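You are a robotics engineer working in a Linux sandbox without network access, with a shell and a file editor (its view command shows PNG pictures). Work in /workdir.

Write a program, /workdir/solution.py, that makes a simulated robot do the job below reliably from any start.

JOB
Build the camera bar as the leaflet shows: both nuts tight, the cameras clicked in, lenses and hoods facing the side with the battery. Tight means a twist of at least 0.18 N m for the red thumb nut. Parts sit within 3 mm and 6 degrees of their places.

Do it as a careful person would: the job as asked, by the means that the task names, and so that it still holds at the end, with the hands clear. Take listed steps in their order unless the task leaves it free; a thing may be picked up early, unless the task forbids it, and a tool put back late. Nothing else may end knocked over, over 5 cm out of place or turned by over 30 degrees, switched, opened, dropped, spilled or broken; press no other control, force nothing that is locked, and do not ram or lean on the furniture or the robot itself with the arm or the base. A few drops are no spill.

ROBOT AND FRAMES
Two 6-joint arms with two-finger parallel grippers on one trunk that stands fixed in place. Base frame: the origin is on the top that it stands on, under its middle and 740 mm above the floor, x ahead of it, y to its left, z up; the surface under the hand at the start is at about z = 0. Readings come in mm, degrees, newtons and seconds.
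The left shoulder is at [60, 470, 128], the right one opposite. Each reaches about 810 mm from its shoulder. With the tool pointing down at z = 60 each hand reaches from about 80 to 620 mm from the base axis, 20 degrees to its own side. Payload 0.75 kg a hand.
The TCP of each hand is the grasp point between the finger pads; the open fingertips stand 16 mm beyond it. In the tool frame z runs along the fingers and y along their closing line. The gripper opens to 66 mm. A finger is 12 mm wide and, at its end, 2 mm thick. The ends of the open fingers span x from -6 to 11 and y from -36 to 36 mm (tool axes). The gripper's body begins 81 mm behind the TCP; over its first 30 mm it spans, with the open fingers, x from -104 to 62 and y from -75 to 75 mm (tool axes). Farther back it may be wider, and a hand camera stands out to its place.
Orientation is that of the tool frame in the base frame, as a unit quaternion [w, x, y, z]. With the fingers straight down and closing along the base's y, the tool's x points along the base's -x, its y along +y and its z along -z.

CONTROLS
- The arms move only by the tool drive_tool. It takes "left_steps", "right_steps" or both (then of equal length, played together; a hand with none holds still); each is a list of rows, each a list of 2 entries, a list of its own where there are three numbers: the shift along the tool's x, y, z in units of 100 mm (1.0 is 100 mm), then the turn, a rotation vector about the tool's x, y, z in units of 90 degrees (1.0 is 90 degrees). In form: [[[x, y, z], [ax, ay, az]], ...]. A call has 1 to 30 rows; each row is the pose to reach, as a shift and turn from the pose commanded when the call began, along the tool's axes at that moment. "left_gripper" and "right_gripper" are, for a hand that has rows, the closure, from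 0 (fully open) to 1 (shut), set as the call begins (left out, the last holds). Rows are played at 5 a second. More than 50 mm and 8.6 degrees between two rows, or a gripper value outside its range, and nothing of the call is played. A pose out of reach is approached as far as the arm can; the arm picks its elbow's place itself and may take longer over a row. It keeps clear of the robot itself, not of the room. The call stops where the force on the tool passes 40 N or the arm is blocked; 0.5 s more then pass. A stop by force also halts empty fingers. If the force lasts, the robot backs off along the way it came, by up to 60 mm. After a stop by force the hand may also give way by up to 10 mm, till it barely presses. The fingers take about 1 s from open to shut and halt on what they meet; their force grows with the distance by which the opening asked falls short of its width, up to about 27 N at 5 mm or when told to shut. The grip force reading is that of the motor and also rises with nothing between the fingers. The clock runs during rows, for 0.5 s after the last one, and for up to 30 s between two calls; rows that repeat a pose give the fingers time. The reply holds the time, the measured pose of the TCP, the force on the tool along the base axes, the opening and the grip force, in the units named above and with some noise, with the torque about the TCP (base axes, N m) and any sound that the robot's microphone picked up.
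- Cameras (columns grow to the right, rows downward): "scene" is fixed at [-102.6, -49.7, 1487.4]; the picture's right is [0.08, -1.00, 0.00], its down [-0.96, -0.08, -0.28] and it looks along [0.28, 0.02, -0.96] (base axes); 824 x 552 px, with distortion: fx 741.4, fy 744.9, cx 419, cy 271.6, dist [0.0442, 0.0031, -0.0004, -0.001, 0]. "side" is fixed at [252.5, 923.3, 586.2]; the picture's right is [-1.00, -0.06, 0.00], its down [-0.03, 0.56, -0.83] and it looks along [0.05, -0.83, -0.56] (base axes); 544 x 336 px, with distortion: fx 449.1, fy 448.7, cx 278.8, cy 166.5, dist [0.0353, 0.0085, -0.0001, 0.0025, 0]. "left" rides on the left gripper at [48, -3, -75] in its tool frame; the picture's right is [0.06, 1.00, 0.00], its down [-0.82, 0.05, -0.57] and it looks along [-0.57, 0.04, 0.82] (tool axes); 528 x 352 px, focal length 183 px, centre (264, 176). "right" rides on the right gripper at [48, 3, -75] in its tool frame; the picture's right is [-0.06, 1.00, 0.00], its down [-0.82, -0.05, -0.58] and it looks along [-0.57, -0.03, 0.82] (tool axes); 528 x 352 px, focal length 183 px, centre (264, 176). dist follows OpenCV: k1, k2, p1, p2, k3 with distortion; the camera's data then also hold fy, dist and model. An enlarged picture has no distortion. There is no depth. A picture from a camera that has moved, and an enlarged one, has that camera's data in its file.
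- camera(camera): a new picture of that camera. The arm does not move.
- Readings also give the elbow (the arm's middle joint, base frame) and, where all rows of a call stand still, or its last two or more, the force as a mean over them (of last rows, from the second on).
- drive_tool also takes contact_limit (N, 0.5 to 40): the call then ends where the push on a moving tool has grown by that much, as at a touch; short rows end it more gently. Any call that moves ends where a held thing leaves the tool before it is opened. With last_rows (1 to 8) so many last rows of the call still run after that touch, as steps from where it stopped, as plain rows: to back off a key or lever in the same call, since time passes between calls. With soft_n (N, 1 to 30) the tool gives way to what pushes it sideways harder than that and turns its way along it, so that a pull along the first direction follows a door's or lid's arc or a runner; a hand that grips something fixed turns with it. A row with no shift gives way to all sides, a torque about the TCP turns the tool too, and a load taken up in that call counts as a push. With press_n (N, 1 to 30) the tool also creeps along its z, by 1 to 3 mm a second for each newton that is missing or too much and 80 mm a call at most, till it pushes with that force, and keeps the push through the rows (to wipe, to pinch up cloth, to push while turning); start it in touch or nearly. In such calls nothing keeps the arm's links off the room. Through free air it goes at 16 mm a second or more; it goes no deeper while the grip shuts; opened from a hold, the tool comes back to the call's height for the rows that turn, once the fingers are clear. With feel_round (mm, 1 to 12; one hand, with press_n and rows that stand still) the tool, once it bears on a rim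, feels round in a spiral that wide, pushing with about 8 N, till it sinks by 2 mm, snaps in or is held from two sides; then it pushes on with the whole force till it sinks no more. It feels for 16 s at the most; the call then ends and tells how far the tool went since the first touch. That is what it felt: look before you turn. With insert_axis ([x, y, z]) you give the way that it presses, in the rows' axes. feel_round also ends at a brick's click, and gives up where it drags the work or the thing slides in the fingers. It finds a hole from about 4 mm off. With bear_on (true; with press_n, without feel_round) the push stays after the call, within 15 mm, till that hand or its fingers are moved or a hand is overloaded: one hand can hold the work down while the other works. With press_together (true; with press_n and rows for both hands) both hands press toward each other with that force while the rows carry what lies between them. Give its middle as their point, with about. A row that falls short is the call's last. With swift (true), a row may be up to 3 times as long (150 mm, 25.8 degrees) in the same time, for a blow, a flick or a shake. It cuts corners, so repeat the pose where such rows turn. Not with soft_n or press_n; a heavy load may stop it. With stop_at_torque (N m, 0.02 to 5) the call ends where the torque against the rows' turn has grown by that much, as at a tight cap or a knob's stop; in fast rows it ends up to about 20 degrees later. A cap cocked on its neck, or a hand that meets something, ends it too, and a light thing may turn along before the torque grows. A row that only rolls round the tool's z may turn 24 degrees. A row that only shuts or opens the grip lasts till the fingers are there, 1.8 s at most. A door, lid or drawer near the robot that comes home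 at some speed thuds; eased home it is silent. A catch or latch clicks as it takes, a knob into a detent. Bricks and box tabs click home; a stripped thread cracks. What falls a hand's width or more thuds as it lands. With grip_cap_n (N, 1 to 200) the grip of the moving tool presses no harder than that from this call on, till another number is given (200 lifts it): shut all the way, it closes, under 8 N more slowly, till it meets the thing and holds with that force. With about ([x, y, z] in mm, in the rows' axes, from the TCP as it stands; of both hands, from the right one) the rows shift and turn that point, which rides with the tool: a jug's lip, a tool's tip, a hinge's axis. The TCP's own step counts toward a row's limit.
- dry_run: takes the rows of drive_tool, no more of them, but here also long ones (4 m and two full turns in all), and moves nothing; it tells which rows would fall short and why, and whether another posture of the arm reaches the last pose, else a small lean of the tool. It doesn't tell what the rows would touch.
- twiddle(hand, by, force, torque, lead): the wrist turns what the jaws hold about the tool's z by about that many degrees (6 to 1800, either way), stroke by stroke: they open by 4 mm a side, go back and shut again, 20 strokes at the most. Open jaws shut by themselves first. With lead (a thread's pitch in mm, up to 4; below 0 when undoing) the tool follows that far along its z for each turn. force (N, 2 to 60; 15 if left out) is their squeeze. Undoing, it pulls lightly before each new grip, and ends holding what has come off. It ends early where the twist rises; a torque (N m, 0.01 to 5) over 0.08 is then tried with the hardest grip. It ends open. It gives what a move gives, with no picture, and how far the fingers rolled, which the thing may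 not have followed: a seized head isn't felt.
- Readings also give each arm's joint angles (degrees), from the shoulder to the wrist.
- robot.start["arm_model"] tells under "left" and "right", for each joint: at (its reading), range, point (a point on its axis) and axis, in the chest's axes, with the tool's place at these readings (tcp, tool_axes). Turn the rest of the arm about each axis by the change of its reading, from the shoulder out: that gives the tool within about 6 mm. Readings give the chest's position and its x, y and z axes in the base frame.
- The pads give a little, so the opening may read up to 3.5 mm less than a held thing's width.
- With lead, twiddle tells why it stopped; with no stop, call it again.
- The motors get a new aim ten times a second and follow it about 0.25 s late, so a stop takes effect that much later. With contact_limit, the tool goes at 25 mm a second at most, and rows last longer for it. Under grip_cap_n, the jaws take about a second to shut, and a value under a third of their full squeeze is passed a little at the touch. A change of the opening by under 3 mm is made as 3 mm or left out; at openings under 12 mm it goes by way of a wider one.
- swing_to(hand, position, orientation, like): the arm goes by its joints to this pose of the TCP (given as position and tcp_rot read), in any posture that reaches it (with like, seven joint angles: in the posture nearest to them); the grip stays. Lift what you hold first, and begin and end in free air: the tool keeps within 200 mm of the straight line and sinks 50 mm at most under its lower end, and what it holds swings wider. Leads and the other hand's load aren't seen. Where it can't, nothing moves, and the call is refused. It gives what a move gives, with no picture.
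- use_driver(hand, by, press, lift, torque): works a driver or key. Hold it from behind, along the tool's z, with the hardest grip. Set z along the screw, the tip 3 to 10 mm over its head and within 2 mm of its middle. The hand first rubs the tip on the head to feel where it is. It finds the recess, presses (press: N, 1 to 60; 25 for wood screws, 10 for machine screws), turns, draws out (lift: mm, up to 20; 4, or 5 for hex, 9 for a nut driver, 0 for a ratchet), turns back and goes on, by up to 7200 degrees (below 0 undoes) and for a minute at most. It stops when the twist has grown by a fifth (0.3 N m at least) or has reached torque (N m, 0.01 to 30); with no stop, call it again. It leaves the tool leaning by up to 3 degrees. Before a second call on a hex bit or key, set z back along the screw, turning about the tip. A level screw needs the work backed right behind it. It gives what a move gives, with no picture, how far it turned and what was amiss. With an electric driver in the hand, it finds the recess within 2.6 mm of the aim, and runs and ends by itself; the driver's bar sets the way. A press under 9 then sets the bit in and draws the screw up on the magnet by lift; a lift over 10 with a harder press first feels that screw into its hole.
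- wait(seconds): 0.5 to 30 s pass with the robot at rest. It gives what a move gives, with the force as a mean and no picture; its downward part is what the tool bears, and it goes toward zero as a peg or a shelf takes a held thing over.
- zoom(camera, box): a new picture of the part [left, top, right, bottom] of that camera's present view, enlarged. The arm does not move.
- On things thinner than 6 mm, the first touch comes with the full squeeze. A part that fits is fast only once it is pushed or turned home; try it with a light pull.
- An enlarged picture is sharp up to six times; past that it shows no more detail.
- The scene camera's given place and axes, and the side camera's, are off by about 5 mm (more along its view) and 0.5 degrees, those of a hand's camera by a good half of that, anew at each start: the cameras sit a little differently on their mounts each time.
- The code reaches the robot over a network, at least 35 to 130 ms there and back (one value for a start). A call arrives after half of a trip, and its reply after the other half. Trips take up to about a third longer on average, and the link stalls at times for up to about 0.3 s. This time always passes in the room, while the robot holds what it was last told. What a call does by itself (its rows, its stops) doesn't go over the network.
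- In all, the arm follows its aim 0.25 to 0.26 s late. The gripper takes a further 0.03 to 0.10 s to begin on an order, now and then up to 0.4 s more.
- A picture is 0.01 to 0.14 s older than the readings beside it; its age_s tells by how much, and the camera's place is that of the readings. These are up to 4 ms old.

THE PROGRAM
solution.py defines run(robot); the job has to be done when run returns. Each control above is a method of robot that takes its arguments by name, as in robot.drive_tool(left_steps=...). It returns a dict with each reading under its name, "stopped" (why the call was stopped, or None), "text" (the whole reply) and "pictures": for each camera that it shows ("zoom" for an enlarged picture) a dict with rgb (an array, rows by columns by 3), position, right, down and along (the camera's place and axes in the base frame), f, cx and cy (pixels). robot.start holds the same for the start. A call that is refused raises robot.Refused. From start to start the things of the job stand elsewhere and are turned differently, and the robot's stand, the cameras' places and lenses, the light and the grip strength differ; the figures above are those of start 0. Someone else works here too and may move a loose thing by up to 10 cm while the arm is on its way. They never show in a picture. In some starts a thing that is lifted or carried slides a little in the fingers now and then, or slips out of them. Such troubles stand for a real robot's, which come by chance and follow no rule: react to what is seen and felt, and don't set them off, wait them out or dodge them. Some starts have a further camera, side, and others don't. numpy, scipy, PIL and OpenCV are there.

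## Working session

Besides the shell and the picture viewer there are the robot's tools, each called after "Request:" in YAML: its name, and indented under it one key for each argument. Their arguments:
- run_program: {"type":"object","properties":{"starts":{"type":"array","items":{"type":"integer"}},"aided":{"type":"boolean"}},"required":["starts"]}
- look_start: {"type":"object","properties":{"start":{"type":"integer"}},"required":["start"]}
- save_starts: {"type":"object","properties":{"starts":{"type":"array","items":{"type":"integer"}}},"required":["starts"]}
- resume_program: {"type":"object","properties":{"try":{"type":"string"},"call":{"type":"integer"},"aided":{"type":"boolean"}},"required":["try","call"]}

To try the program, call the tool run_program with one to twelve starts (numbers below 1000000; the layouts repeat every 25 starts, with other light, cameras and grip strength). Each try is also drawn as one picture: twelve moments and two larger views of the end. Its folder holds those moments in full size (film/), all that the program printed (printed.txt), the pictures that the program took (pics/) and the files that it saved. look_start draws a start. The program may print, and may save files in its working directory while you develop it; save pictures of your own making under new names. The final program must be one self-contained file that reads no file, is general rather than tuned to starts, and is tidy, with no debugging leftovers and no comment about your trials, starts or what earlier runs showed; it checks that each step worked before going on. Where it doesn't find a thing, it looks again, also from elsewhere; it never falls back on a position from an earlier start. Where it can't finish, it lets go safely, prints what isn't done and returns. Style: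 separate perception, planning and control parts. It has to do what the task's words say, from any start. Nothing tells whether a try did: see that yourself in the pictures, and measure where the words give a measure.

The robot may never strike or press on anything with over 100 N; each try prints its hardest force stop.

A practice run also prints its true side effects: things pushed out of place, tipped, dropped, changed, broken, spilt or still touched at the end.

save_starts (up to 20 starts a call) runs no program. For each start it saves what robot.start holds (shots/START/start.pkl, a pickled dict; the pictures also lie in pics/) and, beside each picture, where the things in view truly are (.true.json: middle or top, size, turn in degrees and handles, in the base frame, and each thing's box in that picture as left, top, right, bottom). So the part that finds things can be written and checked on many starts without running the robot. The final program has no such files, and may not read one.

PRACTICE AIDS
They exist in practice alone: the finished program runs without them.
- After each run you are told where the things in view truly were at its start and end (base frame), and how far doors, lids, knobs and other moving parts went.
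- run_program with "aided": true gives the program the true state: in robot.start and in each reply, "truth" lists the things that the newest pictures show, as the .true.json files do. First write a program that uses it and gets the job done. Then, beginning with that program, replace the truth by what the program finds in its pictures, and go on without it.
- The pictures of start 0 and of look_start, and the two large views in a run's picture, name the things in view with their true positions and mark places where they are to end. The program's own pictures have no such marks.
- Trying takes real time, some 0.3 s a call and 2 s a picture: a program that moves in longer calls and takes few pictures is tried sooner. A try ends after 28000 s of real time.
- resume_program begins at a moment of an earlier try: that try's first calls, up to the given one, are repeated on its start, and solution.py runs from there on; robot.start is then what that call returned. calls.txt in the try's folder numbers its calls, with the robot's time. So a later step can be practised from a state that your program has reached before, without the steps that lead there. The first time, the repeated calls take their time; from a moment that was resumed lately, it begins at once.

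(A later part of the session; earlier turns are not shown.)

Request:
run_program:
  starts: [203,211,300,302,304,306]

```text
start 203: the program ran to its end; ended at 1893 s after 1047 calls; force stops 0; side effects: none; picture: runs/055_start203/film.png
truly, at the start (base frame, mm): camera bar foot middle [316.0, -76.0, 20.0], turned -172.0 degrees; upright middle [390.0, 365.0, 67.0], turned -90.0 degrees; upright middle [390.0, 300.0, 67.0], turned -90.0 degrees; camera rail middle [462.0, 265.0, 15.0], turned -90.0 degrees; camera cradle middle [126.0, 46.0, 10.0], turned -82.0 degrees; sun hood middle [163.0, -299.0, 14.0], turned 107.0 degrees; camera cradle middle [435.0, -457.0, 14.0], turned -168.0 degrees; sun hood middle [365.0, -345.0, 18.0], turned -90.0 degrees; camera cradle middle [73.0, -250.0, 10.0], turned -146.0 degrees; sun hood middle [271.0, -358.0, 18.0], turned 166.0 degrees; bar battery middle [287.0, 370.0, 36.0], turned -106.0 degrees; green recorder middle [256.0, 204.0, 18.0], turned -92.0 degrees; red thumb nut middle [355.0, 213.0, 12.0], turned -161.0 degrees; red thumb nut middle [214.0, 452.0, 8.0], turned -39.0 degrees; bar camera middle [561.0, -419.0, 14.0], turned -134.0 degrees; bar camera middle [454.0, -309.0, 18.0], turned -21.0 degrees
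truly, at the end (base frame, mm): camera bar foot middle [316.0, -76.0, 20.0], turned -172.0 degrees; upright middle [376.0, -104.0, 77.0], turned -83.0 degrees; upright middle [266.0, -120.0, 77.0], turned -174.0 degrees; camera rail middle [322.0, -113.0, 124.0], turned 8.0 degrees; camera cradle middle [430.0, -96.0, 136.0], turned -172.0 degrees; sun hood middle [212.0, -121.0, 189.0], turned -171.0 degrees; camera cradle middle [213.0, -128.0, 136.0], turned 9.0 degrees; sun hood middle [429.0, -88.0, 189.0], turned -172.0 degrees; camera cradle middle [322.0, -112.0, 136.0], turned -172.0 degrees; sun hood middle [321.0, -104.0, 189.0], turned -172.0 degrees; bar battery middle [371.0, -36.0, 47.0], turned -82.0 degrees; green recorder middle [253.0, -57.0, 28.0], turned -172.0 degrees; red thumb nut middle [376.0, -104.0, 133.0], turned -22.0 degrees; red thumb nut middle [266.0, -120.0, 133.0], turned 4.0 degrees; bar camera middle [322.0, -112.0, 168.0], turned -172.0 degrees; bar camera middle [430.0, -96.0, 168.0], turned -172.0 degrees
Trying again: sabotage.
Trying again: sabotage.

start 211: the program ran to its end; ended at 2162 s after 1284 calls; force stops 0; side effects: none; picture: runs/055_start211/film.png
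truly, at the start (base frame, mm): camera bar foot middle [333.0, -44.0, 20.0], turned -94.0 degrees; upright middle [390.0, 365.0, 67.0], turned -90.0 degrees; upright middle [390.0, 300.0, 67.0], turned -90.0 degrees; camera rail middle [462.0, 265.0, 15.0], turned -90.0 degrees; camera cradle middle [284.0, -573.0, 10.0], turned 63.0 degrees; sun hood middle [439.0, -234.0, 18.0], turned 173.0 degrees; camera cradle middle [188.0, -360.0, 10.0], turned 119.0 degrees; sun hood middle [365.0, -345.0, 18.0], turned -90.0 degrees; camera cradle middle [450.0, -547.0, 10.0], turned 28.0 degrees; sun hood middle [437.0, -417.0, 18.0], turned -85.0 degrees; bar battery middle [555.0, 356.0, 32.0], turned -103.0 degrees; green recorder middle [454.0, -119.0, 14.0], turned -92.0 degrees; red thumb nut middle [320.0, 284.0, 12.0], turned 6.0 degrees; red thumb nut middle [313.0, 358.0, 12.0], turned 135.0 degrees; bar camera middle [259.0, -270.0, 18.0], turned -173.0 degrees; bar camera middle [439.0, -324.0, 18.0], turned 177.0 degrees
truly, at the end (base frame, mm): camera bar foot middle [334.0, -44.0, 20.0], turned -94.0 degrees; upright middle [366.0, -102.0, 77.0], turned -5.0 degrees; upright middle [373.0, 9.0, 77.0], turned 85.0 degrees; camera rail middle [370.0, -47.0, 124.0], turned -93.0 degrees; camera cradle middle [364.0, -157.0, 136.0], turned -93.0 degrees; sun hood middle [357.0, -157.0, 189.0], turned -94.0 degrees; camera cradle middle [376.0, 63.0, 136.0], turned -93.0 degrees; sun hood middle [369.0, 63.0, 189.0], turned -93.0 degrees; camera cradle middle [370.0, -47.0, 136.0], turned 87.0 degrees; sun hood middle [364.0, -46.0, 189.0], turned -94.0 degrees; bar battery middle [307.0, 18.0, 46.0], turned -4.0 degrees; green recorder middle [303.0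, -102.0, 28.0], turned 86.0 degrees; red thumb nut middle [373.0, 9.0, 133.0], turned -51.0 degrees; red thumb nut middle [366.0, -102.0, 133.0], turned -76.0 degrees; bar camera middle [376.0, 63.0, 168.0], turned -93.0 degrees; bar camera middle [364.0, -157.0, 168.0], turned -94.0 degrees
Trying again: the nut is not where it was.
Trying again: the hand does not get to the cradle.
Trying again: sabotage.
Trying again: the fingers did not shut on the recorder.
Trying again: sabotage.

start 300: the program ran to its end; ended at 2750 s after 1641 calls; force stops 0; side effects: none; picture: runs/055_start300/film.png
truly, at the start (base frame, mm): camera bar foot middle [366.0, -39.0, 20.0], turned 3.0 degrees; upright middle [390.0, 415.0, 67.0], turned -90.0 degrees; upright middle [390.0, 350.0, 67.0], turned -90.0 degrees; camera rail middle [462.0, 315.0, 15.0], turned -90.0 degrees; camera cradle middle [155.0, -170.0, 10.0], turned -108.0 degrees; sun hood middle [443.0, -368.0, 18.0], turned 163.0 degrees; camera cradle middle [178.0, 39.0, 10.0], turned 30.0 degrees; sun hood middle [365.0, -295.0, 18.0], turned -90.0 degrees; camera cradle middle [261.0, -346.0, 14.0], turned -54.0 degrees; sun hood middle [397.0, -213.0, 18.0], turned 68.0 degrees; bar battery middle [294.0, 369.0, 36.0], turned -87.0 degrees; green recorder middle [54.0, 295.0, 14.0], turned -101.0 degrees; red thumb nut middle [352.0, 271.0, 12.0], turned 79.0 degrees; red thumb nut middle [240.0, 237.0, 12.0], turned -105.0 degrees; bar camera middle [580.0, -296.0, 14.0], turned -4.0 degrees; bar camera middle [187.0, -322.0, 14.0], turned 164.0 degrees
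truly, at the end (base frame, mm): camera bar foot middle [366.0, -39.0, 20.0], turned 3.0 degrees; upright middle [309.0, -6.0, 77.0], turned -89.0 degrees; upright middle [420.0, -1.0, 77.0], turned 1.0 degrees; camera rail middle [364.0, -3.0, 124.0], turned 3.0 degrees; camera cradle middle [254.0, -9.0, 136.0], turned 3.0 degrees; sun hood middle [255.0, -16.0, 189.0], turned 3.0 degrees; camera cradle middle [473.0, 3.0, 136.0], turned -178.0 degrees; sun hood middle [365.0, -11.0, 189.0], turned 3.0 degrees; camera cradle middle [364.0, -3.0, 136.0], turned -177.0 degrees; sun hood middle [473.0, -4.0, 189.0], turned 3.0 degrees; bar battery middle [308.0, -71.0, 46.0], turned 93.0 degrees; green recorder middle [428.0, -64.0, 28.0], turned -178.0 degrees; red thumb nut middle [420.0, -1.0, 133.0], turned -168.0 degrees; red thumb nut middle [309.0, -6.0, 133.0], turned -147.0 degrees; bar camera middle [473.0, 3.0, 168.0], turned 3.0 degrees; bar camera middle [254.0, -9.0, 168.0], turned 3.0 degrees
Trying again: the rail does not go down.
Trying again: the hood has slid in the hand.
Trying again: sabotage.
Trying again: no recorder can be taken as things lie.
Trying again: no recorder can be taken as things lie.
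Trying again: no recorder can be taken as things lie.
Trying again: sabotage.
Trying again: no battery can be taken as things lie.
Trying again: no battery can be taken as things lie.
Trying again: no battery can be taken as things lie.
Trying again: no battery can be taken as things lie.
Trying again: no battery can be taken as things lie.
Trying again: no battery can be taken as things lie.
Trying again: no battery can be taken as things lie.
Trying again: no battery can be taken as things lie.
Trying again: no battery can be taken as things lie.
Trying again: no battery can be taken as things lie.
Trying again: no battery can be taken as things lie.
Stopped: no try has worked. Not built in: battery.

start 302: the program ran to its end; ended at 2114 s after 1165 calls; force stops 0; side effects: none; picture: runs/055_start302/film.png
truly, at the start (base frame, mm): camera bar foot middle [356.0, -27.0, 20.0], turned -86.0 degrees; upright middle [390.0, 365.0, 67.0], turned -90.0 degrees; upright middle [390.0, 300.0, 67.0], turned -90.0 degrees; camera rail middle [462.0, 265.0, 15.0], turned -90.0 degrees; camera cradle middle [220.0, -47.0, 10.0], turned 176.0 degrees; sun hood middle [259.0, -357.0, 18.0], turned -102.0 degrees; camera cradle middle [268.0, -583.0, 10.0], turned 21.0 degrees; sun hood middle [339.0, -347.0, 18.0], turned 88.0 degrees; camera cradle middle [425.0, -250.0, 14.0], turned 96.0 degrees; sun hood middle [432.0, -441.0, 18.0], turned -69.0 degrees; bar battery middle [273.0, 296.0, 36.0], turned 129.0 degrees; green recorder middle [311.0, 176.0, 18.0], turned -50.0 degrees; red thumb nut middle [390.0, 225.0, 12.0], turned -90.0 degrees; red thumb nut middle [169.0, 304.0, 8.0], turned 71.0 degrees; bar camera middle [109.0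, -27.0, 14.0], turned -149.0 degrees; bar camera middle [404.0, -543.0, 14.0], turned 111.0 degrees
truly, at the end (base frame, mm): camera bar foot middle [356.0, -27.0, 20.0], turned -86.0 degrees; upright middle [396.0, -80.0, 77.0], turned -88.0 degrees; upright middle [388.0, 31.0, 77.0], turned 3.0 degrees; camera rail middle [392.0, -25.0, 124.0], turned -85.0 degrees; camera cradle middle [383.0, 85.0, 136.0], turned 95.0 degrees; sun hood middle [393.0, -134.0, 189.0], turned -86.0 degrees; camera cradle middle [401.0, -134.0, 136.0], turned 94.0 degrees; sun hood middle [385.0, -26.0, 189.0], turned -86.0 degrees; camera cradle middle [392.0, -25.0, 136.0], turned -86.0 degrees; sun hood middle [376.0, 84.0, 189.0], turned -86.0 degrees; bar battery middle [322.0, 30.0, 46.0], turned 4.0 degrees; green recorder middle [333.0, -89.0, 28.0], turned 94.0 degrees; red thumb nut middle [388.0, 31.0, 133.0], turned 109.0 degrees; red thumb nut middle [396.0, -80.0, 133.0], turned 113.0 degrees; bar camera middle [383.0, 85.0, 168.0], turned -86.0 degrees; bar camera middle [392.0, -25.0, 168.0], turned -86.0 degrees
Trying again: the cradle could not be used as it was held.
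Trying again: the hood is not where it was.
Trying again: sabotage.
Trying again: sabotage.

start 304: the program ran to its end; ended at 2383 s after 1240 calls; force stops 0; side effects: none; picture: runs/055_start304/film.png
truly, at the start (base frame, mm): camera bar foot middle [291.0, -58.0, 20.0], turned -157.0 degrees; upright middle [350.0, 389.0, 67.0], turned -88.0 degrees; upright middle [353.0, 324.0, 67.0], turned -88.0 degrees; camera rail middle [426.0, 292.0, 15.0], turned -88.0 degrees; camera cradle middle [391.0, -574.0, 10.0], turned -86.0 degrees; sun hood middle [342.0, -235.0, 18.0], turned -72.0 degrees; camera cradle middle [534.0, -306.0, 10.0], turned 9.0 degrees; sun hood middle [358.0, -329.0, 18.0], turned -91.0 degrees; camera cradle middle [201.0, -566.0, 10.0], turned 52.0 degrees; sun hood middle [375.0, -426.0, 18.0], turned -54.0 degrees; bar battery middle [251.0, 308.0, 36.0], turned 92.0 degrees; green recorder middle [182.0, 108.0, 14.0], turned -22.0 degrees; red thumb nut middle [363.0, 273.0, 12.0], turned 2.0 degrees; red thumb nut middle [467.0, 63.0, 8.0], turned -68.0 degrees; bar camera middle [491.0, -555.0, 14.0], turned 164.0 degrees; bar camera middle [260.0, -345.0, 18.0], turned 66.0 degrees
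truly, at the end (base frame, mm): camera bar foot middle [291.0, -58.0, 20.0], turned -157.0 degrees; upright middle [253.0, -113.0, 77.0], turned -159.0 degrees; upright middle [356.0, -69.0, 77.0], turned -158.0 degrees; camera rail middle [305.0, -91.0, 124.0], turned 23.0 degrees; camera cradle middle [406.0, -48.0, 136.0], turned 23.0 degrees; sun hood middle [201.0, -127.0, 189.0], turned -157.0 degrees; camera cradle middle [305.0, -91.0, 136.0], turned 23.0 degrees; sun hood middle [404.0, -41.0, 189.0], turned -157.0 degrees; camera cradle middle [204.0, -134.0, 136.0], turned -157.0 degrees; sun hood middle [302.0, -84.0, 189.0], turned -157.0 degrees; bar battery middle [334.0, -5.0, 47.0], turned -67.0 degrees; green recorder middle [224.0, -55.0, 28.0], turned 23.0 degrees; red thumb nut middle [356.0, -69.0, 133.0], turned -83.0 degrees; red thumb nut middle [253.0, -113.0, 133.0], turned -76.0 degrees; bar camera middle [305.0, -91.0, 168.0], turned -157.0 degrees; bar camera middle [204.0, -134.0, 168.0], turned -157.0 degrees
Trying again: sabotage.
Trying again: sabotage.
Trying again: no battery can be taken as things lie.
Trying again: no battery can be taken as things lie.
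Trying again: no battery can be taken as things lie.
Trying again: no battery can be taken as things lie.
Trying again: no battery can be taken as things lie.
Trying again: no battery can be taken as things lie.
Trying again: no battery can be taken as things lie.
Trying again: no battery can be taken as things lie.
Trying again: no battery can be taken as things lie.
Trying again: no battery can be taken as things lie.
Trying again: no battery can be taken as things lie.
Stopped: no try has worked. Not built in: battery.

start 306: the program ran to its end; ended at 2491 s after 1288 calls; force stops 0; side effects: none; picture: runs/055_start306/film.png
truly, at the start (base frame, mm): camera bar foot middle [289.0, 34.0, 20.0], turned -19.0 degrees; upright middle [390.0, 415.0, 67.0], turned -90.0 degrees; upright middle [390.0, 350.0, 67.0], turned -90.0 degrees; camera rail middle [462.0, 315.0, 15.0], turned -90.0 degrees; camera cradle middle [442.0, -388.0, 14.0], turned 81.0 degrees; sun hood middle [360.0, -215.0, 18.0], turned 116.0 degrees; camera cradle middle [87.0, -180.0, 10.0], turned 31.0 degrees; sun hood middle [365.0, -295.0, 18.0], turned -90.0 degrees; camera cradle middle [66.0, -280.0, 10.0], turned 92.0 degrees; sun hood middle [264.0, -349.0, 18.0], turned -155.0 degrees; bar battery middle [133.0, 305.0, 32.0], turned -40.0 degrees; green recorder middle [282.0, 269.0, 18.0], turned -141.0 degrees; red thumb nut middle [390.0, 275.0, 12.0], turned -90.0 degrees; red thumb nut middle [346.0, 425.0, 12.0], turned 64.0 degrees; bar camera middle [276.0, -193.0, 18.0], turned -177.0 degrees; bar camera middle [370.0, -114.0, 14.0], turned 91.0 degrees
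truly, at the end (base frame, mm): camera bar foot middle [289.0, 34.0, 20.0], turned -19.0 degrees; upright middle [248.0, 87.0, 77.0], turned -21.0 degrees; upright middle [354.0, 50.0, 77.0], turned 70.0 degrees; camera rail middle [300.0, 69.0, 124.0], turned 161.0 degrees; camera cradle middle [300.0, 69.0, 136.0], turned -19.0 degrees; sun hood middle [194.0, 97.0, 189.0], turned -19.0 degrees; camera cradle middle [196.0, 104.0, 136.0], turned 161.0 degrees; sun hood middle [298.0, 61.0, 189.0], turned -19.0 degrees; camera cradle middle [405.0, 34.0, 136.0], turned 162.0 degrees; sun hood middle [402.0, 27.0, 189.0], turned -19.0 degrees; bar battery middle [133.0, 305.0, 32.0], turned -40.0 degrees; green recorder middle [344.0, 6.0, 36.0], turned -19.0 degrees; red thumb nut middle [248.0, 87.0, 133.0], turned -9.0 degrees; red thumb nut middle [354.0, 50.0, 133.0], turned 71.0 degrees; bar camera middle [405.0, 34.0, 168.0], turned -19.0 degrees; bar camera middle [300.0, 69.0, 168.0], turned -19.0 degrees
Trying again: the cradle is not where it was.
Trying again: sabotage.
Trying again: the fingers did not shut on the recorder.
Trying again: the recorder cannot be taken as it lies.
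Trying again: no recorder can be taken as things lie.
Trying again: no recorder can be taken as things lie.
Trying again: no recorder can be taken as things lie.
Trying again: no recorder can be taken as things lie.
Trying again: no recorder can be taken as things lie.
Trying again: no recorder can be taken as things lie.
Trying again: no recorder can be taken as things lie.
Trying again: no recorder can be taken as things lie.
Trying again: no recorder can be taken as things lie.
Stopped: no try has worked. Not built in: recorder, battery.
```

```bash
cd /workdir && for s in 300 304 306 211; do echo "=== $s"; awk '/SABOTAGE/{f=1} f' runs/055_start$s/log.txt | cut -c1-200 | head -70; done
```

```text
=== 300
1209 SABOTAGE recorder
1209 MISHAP sabotage 
1213   travel right [8 -5 35 0 30 0] 2
1227   review build 0.79 [-0.1 -1.37 1 -0.27 -0.43 0.34]
1227   review built hood 1.05 0.83
1227   review built hood 1.05 0.81
1227   review built hood 1.05 0.84
1227   review recorder None
1227   review battery 0.95
1227 == checkpoint recorder sim 2116 s, real 2635 s, cpu 170 s
1227   travel right [34 15 87 26 67 -2] 2
1231   inspect recorder 0.78 51.18 [0.53 -0.01 0.86 1.63 -0.53 -0.34]
1231   reconsidered True 0.78 17.14 0.76 16.11 [-0 -0 1]
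1231   reconsidered False 0.76 16.11 0.74 20.04 [-0.04 0.35 0.94]
1231    colour [-0.53 -0.41 0.58]
1231    own edges 0.67 13.03
1231    neighbour tray 0.61 54.51 [1.05 -1.68 0.52 0.22 0.23 0.31]
1231   plan recorder [422.2 -70.57 37.96] None
1231   travel right [34 14 87 25 68 -1] 2
1235   inspect recorder 0.74 66.38 [-0.39 -0.87 0.94 -0.69 -0.27 -0.08]
1235   reconsidered True 0.74 19.31 0.77 15.34 [0 0 1]
1235   reconsidered False 0.74 19.31 0.72 16.29 [0.02 -0.28 0.96]
1235    colour [-0.53 -0.41 0.54]
1235    own edges 0.66 12.09
1235    neighbour tray 0.63 51.57 [0 -0.13 -0.04 -0 0 -0.02]
1235   plan recorder [421.76 -71.28 38.84] None
1235 MISHAP no recorder can be taken as things lie 
1237   travel right [8 -5 35 0 30 0] 2
1251   review build 0.79 [0.02 0.25 -0.1 0.07 -0 -0.03]
1251   review built hood 1.05 0.83
1251   review built hood 1.05 0.81
1251   review built hood 1.05 0.84
1251   review recorder None
1251   review battery 0.95
1251 == checkpoint recorder sim 2153 s, real 2689 s, cpu 189 s
1251   travel right [34 14 87 25 68 -1] 2
1255   inspect recorder 0.70 73.54 [-0.24 -0.2 0.08 -0.41 1.5 0.94]
1255    neighbour tray 0.63 55.26 [0.32 -0.13 0.03 0.01 0 0.18]
1255   plan recorder [421.78 -71.4 38.9] None
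1255   travel right [34 14 87 25 68 -1] 2
1259   inspect recorder 0.73 64.20 [-0.26 -0.06 0.13 0.12 0.28 0.21]
1259   reconsidered True 0.73 17.68 0.76 14.98 [0 -0 1]
1259   reconsidered False 0.73 17.68 0.73 16.14 [0.02 0.92 -0.4]
1259    colour [-0.53 -0.41 0.54]
1259    own edges 0.65 12.16
1259    neighbour tray 0.61 55.27 [-0.6 -0.06 -0.02 -0 -0 -0.03]
1259   plan recorder [421.56 -71.48 39.05] None
1259 MISHAP no recorder can be taken as things lie 
1261   travel right [8 -5 35 0 30 0] 2
1275   review build 0.79 [-0.01 -0.11 0.04 -0.03 0 -0.01]
1275   review built hood 1.05 0.83
1275   review built hood 1.05 0.81
1275   review built hood 1.05 0.84
1275   review recorder None
1275   review battery 0.95
1275 == checkpoint recorder sim 2187 s, real 2738 s, cpu 206 s
1275   travel right [29 22 78 36 77 43] 2
1279   inspect recorder 0.68 76.57 [2.97 1.79 -2.11 -3.35 4.01 2.1]
1279    neighbour tray 0.84 45.30 [-4.67 0.95 -0.05 -0.06 0.03 0.03]
1279   plan recorder [425.23 -68.94 36.61] None
1279   travel right [29 23 77 36 77 43] 2
1283   inspect recorder 0.65 67.59 [1.59 2.05 -3.21 2.97 -3.37 -1.88]
1283   reconsidered True 0.65 13.59 0.79 18.89 [-0 -0 1]
1283   reconsidered False 0.79 18.89 0.82 19.89 [-0.02 0.04 1]
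1283    colour [-0.44 -0.37 0.25]
1283    own edges 0.76 16.58
1283    neighbour tray 0.83 44.90 [0.14 -0.1 0.04 0.01 -0.01 -0.02]
1283   plan recorder [426.98 -66.64 27.48] None
1283 MISHAP no recorder can be taken as things lie 
1285   travel right [8 -5 35 0 30 0] 2
=== 304
 933 SABOTAGE recorder
 933 MISHAP sabotage 
 937   travel left [-8 -5 35 0 30 0] 3
 949   review build 0.80 [-0.04 -0.4 -0.81 0.14 0.11 0.3]
 949   review built hood 1.07 0.85
 949   review built hood 0.93 0.85
 949   review built hood 0.97 0.84
 949   review recorder None
 949   review battery 1.03
 949 == checkpoint recorder sim 1842 s, real 2309 s, cpu 226 s
 949   travel right [69 25 64 3 93 124] 3
 954   inspect recorder 0.83 66.93 [0.78 -1.11 1.04 -2.28 -0.91 -0.04]
 954   reconsidered True 0.83 25.64 0.81 24.25 [-0 0 1]
 954   reconsidered False 0.81 24.25 0.84 25.84 [-0 -0.05 1]
 954    colour [-0.52 -0.47 0.37]
 954    own edges 0.72 21.72
 956   build 0.79 435.26 [0.64 0.17 2.18 -0.22 -0.06 -0.12]
 956   refine rail 12 0.80 129.12 [0.27 0.26 0.12 0.26 -0.12 0.11]
 956   refine foot 1 0.79 300.70 [0.04 -0.11 -0.07 -0.16 -0.17 -0.02]
 956   seat 0.83 77.88 [-0.05 0.59 -0.01 2.17 -0.03 -0.31]
 956 == checkpoint battery sim 1853 s, real 2325 s, cpu 230 s
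 956   plan battery [250.81 310.4 36] left cost 6.8 last tilt 0/14 end [335 -6 22] w 28
 956   travel right [8 -5 35 0 30 0] 3
 959   travel left [-40 -18 124 0 73 138] 2
 964   inspect battery 0.86 81.29 [1.24 0.22 1.3 0 0.14 0.1]
 964    neighbour tray 0.81 67.03 [-0.35 0.31 -1.06 0.09 0.1 0.3]
 964   plan battery [252.13 310.62 37.3] left cost 7.0 last tilt 0/14 end [335 -6 22] w 28
 967   inspect battery 0.83 81.29 [0.24 -0.01 0.57 -0.01 -0.23 -0.07]
 967    neighbour tray 0.82 72.83 [-0.17 -0.06 0.01 -0.01 0.06 -0.02]
 968    settle [-0.35 -0.21 -2.13 0.15 0.34 -0.22]
 969    settle [-0.4 -0.41 -1.07 0.07 0.24 -0.25]
 971   grip 27.60 28.00 [0.06 -0.23 -0.54 -0.06 0.07 -0.22]
 974   held 0.85 69.06 [-0.99 -0.78 -0.89 0.27 -0.53 0]
 974   travel left [-26 14 86 -70 44 -15] 2
 978   shown 0.83 [1 0.04 -1.77 -0.28 -0.04 -0.1]
 978    label [0.76 0.78]
 978   plan battery [513.2 86.04 259.16] left cost 0.6 last tilt -/13 end [335 -6 22] w 28
 978   travel left [-59 23 84 -2 59 -81] 3
 980 == checkpoint over battery sim 1904 s, real 2372 s, cpu 233 s
 982   held 0.85 65.42 [-0.11 -0.14 -0.21 0.1 -0.04 0.09]
 982   build 0.68 198.97 [-0.48 -0.33 -1.76 0.6 -0.7 -0.36]
 982   refine rail 12 0.56 3.60 [0.06 -0.16 0.01 0.01 0.01 0.04]
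 982   refine foot 2 0.78 156.36 [0.26 -0.2 -0.02 -0.24 0.39 0.41]
 982    settle [-0.89 -2.83 1.3 0.03 -0.54 0.06]
 983    settle [-0.36 1.17 0.8 0.72 -0.04 -0.32]
 984    settle [0.4 -0.11 1.32 -0.09 -0.19 -0.12]
 986   held 0.84 66.44 [0.01 -0.11 0.02 0.13 -0 -0]
 986   build 0.77 195.46 [-0.16 0.04 0.08 -0.08 0.2 -0.09]
 986   refine rail 12 0.57 3.66 [0.05 -0.13 0.01 0.01 0.01 0.02]
 986   refine foot 2 0.78 152.82 [0.12 -0.03 0.01 -0.03 0.05 0.14]
 986    settle [1.06 0.03 1.22 -0.08 0.11 -0.08]
 987    settle [0.37 0.52 0.95 0.25 0.07 -0.07]
 988    settle [1.06 0.15 1.11 -0.04 -0.19 -0.05]
 989    settle [-0.16 1.12 1.02 0.21 0.13 0.25]
 990    settle [-0.09 -0.7 1.44 -0.49 -0.33 0.05]
 991    settle [0.22 0.64 1.55 -0.16 -0.01 -0.07]
 992   gate [3.34 -12]
 995   held 0.85 67.75 [0.14 -0.07 0.13 0.12 0.1 -0.06]
 995   build 0.75 170.58 [-0.28 0.77 0.26 -0.01 0.08 -0.53]
 995   refine rail 12 0.66 15.74 [-0.06 -0.06 0 -0.02 0.06 0.31]
 995   refine foot 2 0.75 127.39 [0.03 -0.04 0.02 -0.11 0.11 0.09]
 995   line up 0.64 0.62
 996    settle [0.79 -0.64 4.3 -0.38 -0.55 0.02]
 997    settle [-0.6 -1.27 4.9 -0.49 -0.1 -0.02]
 998    settle [1.18 0.64 3.95 -0.18 -0.45 -0.08]
 999    settle [1.47 -0.35 5.15 -0.27 -0.48 -0.1]
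1000    settle [-0.27 -1.08 4.06 -0.46 -0.12 -0.1]
1001    settle [-0.11 -0.17 2.26 -0.38 -0.02 0.19]
1003 SABOTAGE battery
1003 MISHAP sabotage 
=== 306
1053 SABOTAGE recorder
1053 MISHAP sabotage 
1057   travel right [8 -5 35 0 30 0] 3
1068   review build 0.77 [-0.18 -0.58 1.26 -0.12 -0.52 0.47]
1068   review built hood 0.92 0.81
1068   review built hood 0.94 0.80
1068   review built hood 0.99 0.82
1068   review recorder None
1068   review battery 1.08
1068 == checkpoint recorder sim 1974 s, real 2464 s, cpu 281 s
1068   travel right [39 30 64 33 90 23] 2
1072   inspect recorder 0.74 57.05 [0.29 0.29 2.66 2.22 2.04 0.8]
1072   reconsidered True 0.74 16.31 0.68 14.65 [0 1 -0.01]
1072   reconsidered False 0.68 14.65 0.78 25.19 [-0.05 0.3 0.95]
1072    colour [-0.1 -0.22 0.63]
1072    own edges 0.75 20.39
1072   plan recorder [340.66 -15.18 38.58] right cost 5.0 relay tilt 18/10 end [330 -240 4] w 50
1072   travel right [60 23 87 -4 52 82] 2
1076   inspect recorder 0.78 92.52 [-2.08 4.03 -6.53 -6.1 -0.34 -1.86]
1076   plan recorder [338.38 -9.69 32.42] right cost 11.8 last tilt 25/19 end [338 -8 24] w 50
1076   travel right [51 15 93 17 51 -118] 2
1080   inspect recorder 0.77 67.53 [-0.92 0.82 -1.61 -2.07 2.73 1.98]
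1080   plan recorder [338.2 -8.39 30.92] right cost 12.5 last tilt 22/19 end [338 -8 24] w 50
1080   travel right [57 15 92 4 51 75] 2
1084   inspect recorder 0.78 93.75 [1.02 -0.23 2.1 3.4 -2.35 -1.43]
1084   plan recorder [338.6 -9.42 32.85] right cost 11.4 last tilt 26/19 end [338 -8 24] w 50
1087   inspect recorder 0.80 93.30 [-0.1 0.01 0.14 0.28 0.01 0.31]
1088    settle [1.62 0.38 -0.92 0.13 -0.18 -0.07]
1089    settle [-0.98 0.43 -0.39 0.11 0.02 -0.12]
1090   grip 0.00 50.00 [4.46 -0.8 3 0.25 -0.63 0.12]
1090 MISHAP the fingers did not shut on the recorder 
1093   travel right [8 -5 35 0 30 0] 3
1105   review build 0.78 [0.18 0.27 -0.16 -0.06 0.03 0.14]
1105   review built hood 0.92 0.81
1105   review built hood 0.95 0.80
1105   review built hood 0.99 0.81
1105   review recorder None
1105   review battery 1.07
1105 == checkpoint recorder sim 2055 s, real 2574 s, cpu 316 s
1105   travel right [39 30 63 33 91 23] 2
1109   inspect recorder 0.67 56.69 [2.43 -3.25 4.15 12.52 6.59 2.72]
1109   plan recorder [342.68 -15.6 36.09] right cost 2.6 last tilt 24/19 end [338 -8 24] w 50
1109   travel right [49 18 89 18 55 -120] 2
1113   inspect recorder 0.51 92.66 [0.98 -1.36 1.64 -1.48 -6.3 -1.82]
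1113   reconsidered True 0.51 5.73 0.60 10.18 [0 -0 1]
1113   reconsidered False 0.60 10.18 0.72 19.41 [-0.04 -0.38 0.92]
1113    colour [-0.16 -0.26 1.21]
1113    own edges 0.80 28.17
1113   plan recorder [344.39 7.71 36.84] None
1113 MISHAP the recorder cannot be taken as it lies 
1115   travel right [8 -5 35 0 30 0] 2
1126   review build 0.78 [-0.03 -0.06 0.07 -0.01 0 0]
1126   review built hood 0.92 0.81
1126   review built hood 0.95 0.80
1126   review built hood 0.99 0.81
1126   review recorder None
1126   review battery 1.08
1126 == checkpoint recorder sim 2094 s, real 2626 s, cpu 330 s
1126   plan recorder [344.39 7.71 36.84] None
1126   travel left [-77 42 56 37 90 50] 4
1131   inspect recorder 0.80 80.74 [-0.25 0.6 -1.32 -0.2 2.47 1.56]
1131   reconsidered True 0.80 28.66 0.58 11.17 [0 -0 1]
1131   reconsidered False 0.80 28.66 0.81 28.90 [0 -0.37 0.93]
1131    colour [-0.47 -0.5 0.32]
1131    own edges 0.80 29.39
1131   plan recorder [344.83 8.31 35.62] None
1131 MISHAP no recorder can be taken as things lie 
1133   travel left [-8 -5 35 0 30 0] 3
1145   review build 0.78 [-0.02 -0 0.03 -0 0 -0]
1145   review built hood 0.92 0.81
=== 211
1072 SABOTAGE recorder
1072 MISHAP sabotage 
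1076   travel right [8 -5 35 0 30 0] 3
1090   review build 0.80 [0.32 0.54 2.34 -0.07 0.39 0.07]
1090   review built hood 0.86 0.79
1090   review built hood 0.71 0.83
1090   review built hood 0.95 0.82
1090   review recorder None
1090   review battery 0.99
1090 == checkpoint recorder sim 1840 s, real 2204 s, cpu 179 s
1090   travel right [41 -7 116 26 59 2] 3
1094   inspect recorder 0.81 43.24 [-0.93 -0.8 0.52 0.51 0.32 0.23]
1094   reconsidered True 0.81 15.42 0.81 15.44 [-0 -0 1]
1094   reconsidered False 0.81 15.44 0.78 23.19 [0.06 0.03 1]
1094    colour [-0.5 -0.38 0.21]
1094    own edges 0.54 3.22
1094    neighbour tray 0.76 22.79 [0.01 2.13 0.68 -0.02 0.06 -0.5]
1094   plan recorder [289.11 -112.03 39.12] right cost 7.6 last tilt 15/18 end [297 -103 25] w 50
1094   travel right [67 16 95 -16 68 -13] 3
1098   inspect recorder 0.79 84.47 [1.45 6.93 -5.86 0.57 1.03 -0.13]
1098    neighbour tray 0.42 2.52 [0.65 0.15 0.01 0 -0.01 -0.23]
1098   plan recorder [290.82 -105.24 33.27] right cost 7.7 last tilt 14/18 end [297 -103 25] w 50
1101   inspect recorder 0.79 89.70 [0.04 0.13 -0.63 0.36 0.71 0.08]
1101    neighbour tray 0.37 1.50 [0.89 0.58 0.02 0 -0.01 -0.43]
1102    settle [0.71 -0.94 -1.82 -0.02 -0.14 -0.03]
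1103    settle [0.71 -0.04 -0.26 -0.01 -0.13 0.05]
1104   grip 0.00 50.00 [-8.13 6.48 7.1 1.24 -0.22 0.42]
1104 MISHAP the fingers did not shut on the recorder 
1107   travel right [8 -5 35 0 30 0] 3
1121   review build 0.76 [0.18 0.15 -0.35 -0.08 -0.01 0.09]
1121   review built hood 0.86 0.76
1121   review built hood 0.72 0.83
1121   review built hood 0.95 0.82
1121   review recorder None
1121   review battery 0.99
1121 == checkpoint recorder sim 1890 s, real 2276 s, cpu 198 s
1121   travel right [59 4 92 -3 80 -17] 3
1125   inspect recorder 0.80 34.88 [2 -1.02 3.34 -1.44 -0.97 0.48]
1125    neighbour tray 0.80 49.38 [-1.85 1.59 -0.09 -0.08 0.01 0.43]
1127   build 0.80 243.50 [-0.23 -0.52 -2.16 -0.05 -0.15 -0.05]
1127   refine rail 12 0.80 87.88 [-0.02 0.14 0.07 0.08 0.07 0.02]
1127   refine foot 1 0.82 148.86 [0.01 -0.01 -0.03 -0.03 -0 -0.01]
1127   seat 0.81 32.85 [0.02 -0.66 0.9 -0.98 -0.28 0.06]
1127 == checkpoint battery sim 1899 s, real 2285 s, cpu 199 s
1127   plan battery [548.63 357.92 32.01] left cost 7.7 last tilt 0/14 end [303 17 21] w 28
1127   travel right [8 -5 35 0 30 0] 3
1129   travel left [-13 28 66 -0 86 0] 2
1133   inspect battery 0.85 80.06 [-1.28 -2.59 0.03 -0.04 0.05 0.15]
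1133    neighbour tray 0.65 58.46 [-0.81 -2.35 -0.71 0.08 0.26 0.27]
1133   plan battery [547.38 355.36 32.03] left cost 7.9 last tilt 0/14 end [303 17 21] w 28
1136   inspect battery 0.86 80.50 [-0.08 -0.05 -0.04 -0.09 0.12 0]
1136    neighbour tray 0.70 54.60 [0.3 -0.95 0.55 -0.18 -0.2 0.14]
1137    settle [-1.06 1.04 -3.12 0.23 0.19 -0.3]
1138    settle [-0.71 -0.12 -0.56 -0.08 -0.02 0.06]
1139   grip 27.60 28.00 [0.7 0.11 0.39 0.08 0.04 -0.06]
1142   held 0.85 56.08 [-0.05 -0.26 0.28 0.53 0.09 0.13]
1142   travel left [-26 14 86 -70 44 -15] 3
1145   shown 0.85 [0.61 1.92 4.75 0.29 -0.04 -0.02]
1145    label [0.83 0.83 0.84]
1145   plan battery [515.22 80.36 265.31] left cost 1.5 last tilt -/13 end [303 17 21] w 28
1145   travel left [-72 26 79 13 70 -162] 4
1148 == checkpoint over battery sim 1940 s, real 2328 s, cpu 202 s
1150   held 0.82 51.44 [0.05 0.26 0.19 -0.45 0.14 0.12]
1150   build 0.71 235.08 [-0.89 -0.22 1.2 -0.81 0.2 0.07]
1150   refine rail 12 0.71 9.19 [-0.13 0.01 -0 0.1 -0 -0.3]
1150   refine foot 2 0.80 174.58 [-0.05 -0.3 -0.19 0.33 -0.01 -0.02]
1150    settle [-0.78 1.66 0.58 -0.07 -0.31 -0.08]
1151    settle [0.14 0.3 3.28 -1.18 -0.59 0.13]
1152    settle [1.2 1.47 3.63 -0.51 -0.38 0.06]
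1153    settle [0.08 0.83 3.44 -0.5 -0.37 -0.06]
```

```bash
cd /workdir && for s in 300 304 203 302; do echo "=== $s"; awk '/SABOTAGE battery/{f=1} f' runs/055_start$s/log.txt | grep -v review | cut -c1-200 | head -48; done
```

```text
=== 300
1371 SABOTAGE battery
1371 MISHAP sabotage 
1375   travel right [8 -5 35 0 30 0] 2
1389 == checkpoint battery sim 2354 s, real 2940 s, cpu 235 s
1389   travel right [36 16 82 32 88 18] 2
1393   inspect battery 0.82 49.96 [0.69 -0.35 0.96 -2.6 -0.9 -0.44]
1393   reconsidered True 0.82 18.33 0.79 17.61 [0 -0 1]
1393   reconsidered False 0.79 17.61 0.80 22.39 [0.06 -0.14 0.99]
1393    colour [-0.28 0.45 -0.19]
1393    own edges 0.77 15.44
1393    label [0.44 0.4 0.39]
1393    neighbour tray 0.70 35.30 [-0.02 -0.77 -0.04 -0.06 -0.02 -1.23]
1393   plan battery [307.59 -75.13 48.02] None
1393   travel right [36 16 82 32 89 18] 2
1397   inspect battery 0.81 63.28 [-0.04 -0.48 0.11 -0.04 -0.06 0.01]
1397   reconsidered True 0.81 22.47 0.80 17.86 [-0 0 1]
1397   reconsidered False 0.81 22.47 0.81 22.66 [0.01 0.16 0.99]
1397    colour [-0.27 0.44 -0.24]
1397    own edges 0.77 15.36
1397    label [0.46 0.45 0.43]
1397    neighbour tray 0.69 35.03 [-1.69 -0 0.02 0.04 0.01 -0.99]
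1397   plan battery [307.52 -75.58 48.13] None
1397 MISHAP no battery can be taken as things lie 
1399   travel right [8 -5 35 0 30 0] 2
1413 == checkpoint battery sim 2396 s, real 3003 s, cpu 258 s
1413   travel right [36 16 82 32 89 18] 2
1417   inspect battery 0.78 72.00 [0.12 0.35 0.32 0.14 -0.1 -0.12]
1417    label [0.44 0.44 0.44]
1417    neighbour tray 0.72 35.25 [2.68 3.53 -0.03 -0.06 -0.02 1.45]
1417   plan battery [307.6 -75.31 48.45] None
1417   travel right [36 16 82 32 89 18] 2
1421   inspect battery 0.81 63.21 [-0.2 -0.25 -0.2 -0.24 0.2 0.12]
1421   reconsidered True 0.81 22.56 0.79 17.54 [0 -0 1]
1421   reconsidered False 0.81 22.56 0.81 22.56 [-0 -0.16 0.99]
1421    colour [-0.26 0.43 -0.27]
1421    own edges 0.77 15.31
1421    label [0.4 0.41 0.45]
1421    neighbour tray 0.75 35.96 [1.16 0.86 -0.01 0.01 -0.01 0.66]
1421   plan battery [307.5 -75.43 48.24] None
1421 MISHAP no battery can be taken as things lie 
1423   travel right [8 -5 35 0 30 0] 2
1437 == checkpoint battery sim 2432 s, real 3055 s, cpu 276 s
1437   travel right [36 16 82 32 89 18] 2
1441   inspect battery 0.80 71.83 [0.13 0.25 0.32 0.26 -0.33 -0.19]
1441    label [0.41 0.44 0.43]
1441    neighbour tray 0.77 36.53 [-0.02 0.53 0.01 0.01 0 0.1]
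1441   plan battery [307.46 -75.32 48.58] None
1441   travel right [36 16 82 32 89 18] 2
=== 304
1003 SABOTAGE battery
1003 MISHAP sabotage 
1007   travel left [-8 -5 35 0 30 0] 3
1018 == checkpoint battery sim 1947 s, real 2426 s, cpu 237 s
1018   travel left [-37 31 64 -36 90 29] 2
1022   inspect battery 0.80 46.63 [0.4 0.5 1.76 -2.82 -0.66 -0.39]
1022   reconsidered True 0.80 16.54 0.75 13.76 [0 0.01 1]
1022   reconsidered False 0.80 16.54 0.80 16.36 [0.01 0.05 1]
1022    colour [-0.34 0.5 0.58]
1022    own edges 0.73 12.38
1022    label [0.25 0.26 0.23]
1022   plan battery [333.9 -2.5 47.38] None
1022   travel left [-37 30 64 -36 90 29] 2
1026   inspect battery 0.81 42.03 [0.14 0.17 0.43 0.17 -0.29 0.14]
1026   reconsidered True 0.81 15.20 0.76 13.21 [0 0.01 1]
1026   reconsidered False 0.76 13.21 0.81 15.14 [0.01 0.05 1]
1026    colour [-0.33 0.49 0.39]
1026    own edges 0.74 12.52
1026    label [0.27 0.24 0.23]
1026   plan battery [333.56 -2.14 47.35] None
1026 MISHAP no battery can be taken as things lie 
1028   travel left [-8 -5 35 0 30 0] 2
1039 == checkpoint battery sim 1992 s, real 2492 s, cpu 261 s
1039   travel left [-37 30 64 -36 90 29] 2
1043   inspect battery 0.71 53.64 [-1.26 -1.55 -0 -0.19 0.05 0.15]
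1043    label [0.28 0.24 0.21]
1043   plan battery [332.32 -3.59 46] None
1043   travel left [-37 30 65 -36 89 29] 2
1047   inspect battery 0.76 41.92 [0.91 1.06 1.08 -0.27 -0.03 -0.07]
1047   reconsidered True 0.76 12.90 0.76 13.19 [-0 -0 1]
1047   reconsidered False 0.76 12.90 0.80 15.68 [0.04 0.07 1]
1047    colour [-0.35 0.5 0.71]
1047    own edges 0.74 13.39
1047    label [0.28 0.26 0.23]
1047   plan battery [332.8 -5.82 45.31] None
1047 MISHAP no battery can be taken as things lie 
1049   travel left [-8 -5 35 0 30 0] 2
1060 == checkpoint battery sim 2031 s, real 2547 s, cpu 280 s
1060   travel left [-37 31 64 -36 89 29] 2
1064   inspect battery 0.82 57.69 [0.39 0.41 0 -0 -0.02 0.2]
1064    label [0.27 0.26 0.21]
1064   plan battery [333.17 -5.41 45.32] None
1064   travel left [-37 31 64 -36 89 29] 2
1068   inspect battery 0.80 47.08 [-0.29 0.04 0.12 0.03 0.11 -0.14]
1068   reconsidered True 0.80 16.47 0.76 13.98 [0 0 1]
1068   reconsidered False 0.80 16.47 0.81 16.25 [0 0.05 1]
1068    colour [-0.35 0.5 0.72]
1068    own edges 0.74 12.59
=== 203
1014 SABOTAGE battery
1014 MISHAP sabotage 
1018   travel left [-8 -5 35 0 30 0] 2
1029 == checkpoint battery sim 1867 s, real 2284 s, cpu 194 s
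1029   travel right [58 29 52 -2 90 128] 2
1033   inspect battery 0.84 76.40 [-0.02 -0.71 2.01 -5.56 -0.67 0.06]
1033   reconsidered True 0.84 30.03 0.75 23.05 [0 -0.01 1]
1033   reconsidered False 0.84 30.03 0.76 24.17 [-0.03 -0.29 0.96]
1033    colour [-0.49 0.63 0.47]
1033    own edges 0.81 31.03
1035   build 0.71 358.85 [0.05 -1.11 0.33 -0.33 -0.39 -0.21]
1035   refine rail 12 0.70 106.22 [-0.07 -0.28 0.01 -0.04 -0.08 0.05]
1035   refine foot 2 0.74 248.66 [0.06 -0.05 0.07 -0.28 0.22 -0.04]
1035   seat 0.84 73.20 [0.77 0.42 3.04 4.82 -0.85 0.13]
1035   travel right [8 -5 35 0 30 0] 3
=== 302
1133 SABOTAGE battery
1133 MISHAP sabotage 
1137   travel left [-8 -5 35 0 30 0] 3
1148 == checkpoint battery sim 2090 s, real 2501 s, cpu 225 s
1148   travel left [-55 13 79 -11 75 -71] 3
1152   inspect battery 0.84 65.89 [1.19 -1.68 1.52 -0.05 -0.44 0.71]
1152   reconsidered True 0.84 25.66 0.84 25.53 [0 0.01 1]
1152   reconsidered False 0.84 25.53 0.79 20.87 [0.95 0.32 -0.01]
1152    colour [-0.54 0.59 0.39]
1152    own edges 0.79 23.42
1152    neighbour tray 0.43 51.32 [1.4 1.2 0.04 -0.06 -0.01 1.34]
1154   build 0.75 367.53 [0.26 1.01 0.28 0.03 0.02 -0.56]
1154   refine rail 12 0.72 109.63 [-0.37 -0.26 0.06 0.12 0.17 0.36]
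1154   refine foot 2 0.80 251.06 [-0.1 -0.06 0.14 -0.33 0.08 -0.08]
1154   seat 0.84 67.57 [0.58 -0.19 1.25 -0.5 0.03 0.33]
1154   travel left [-8 -5 35 0 30 0] 3
```

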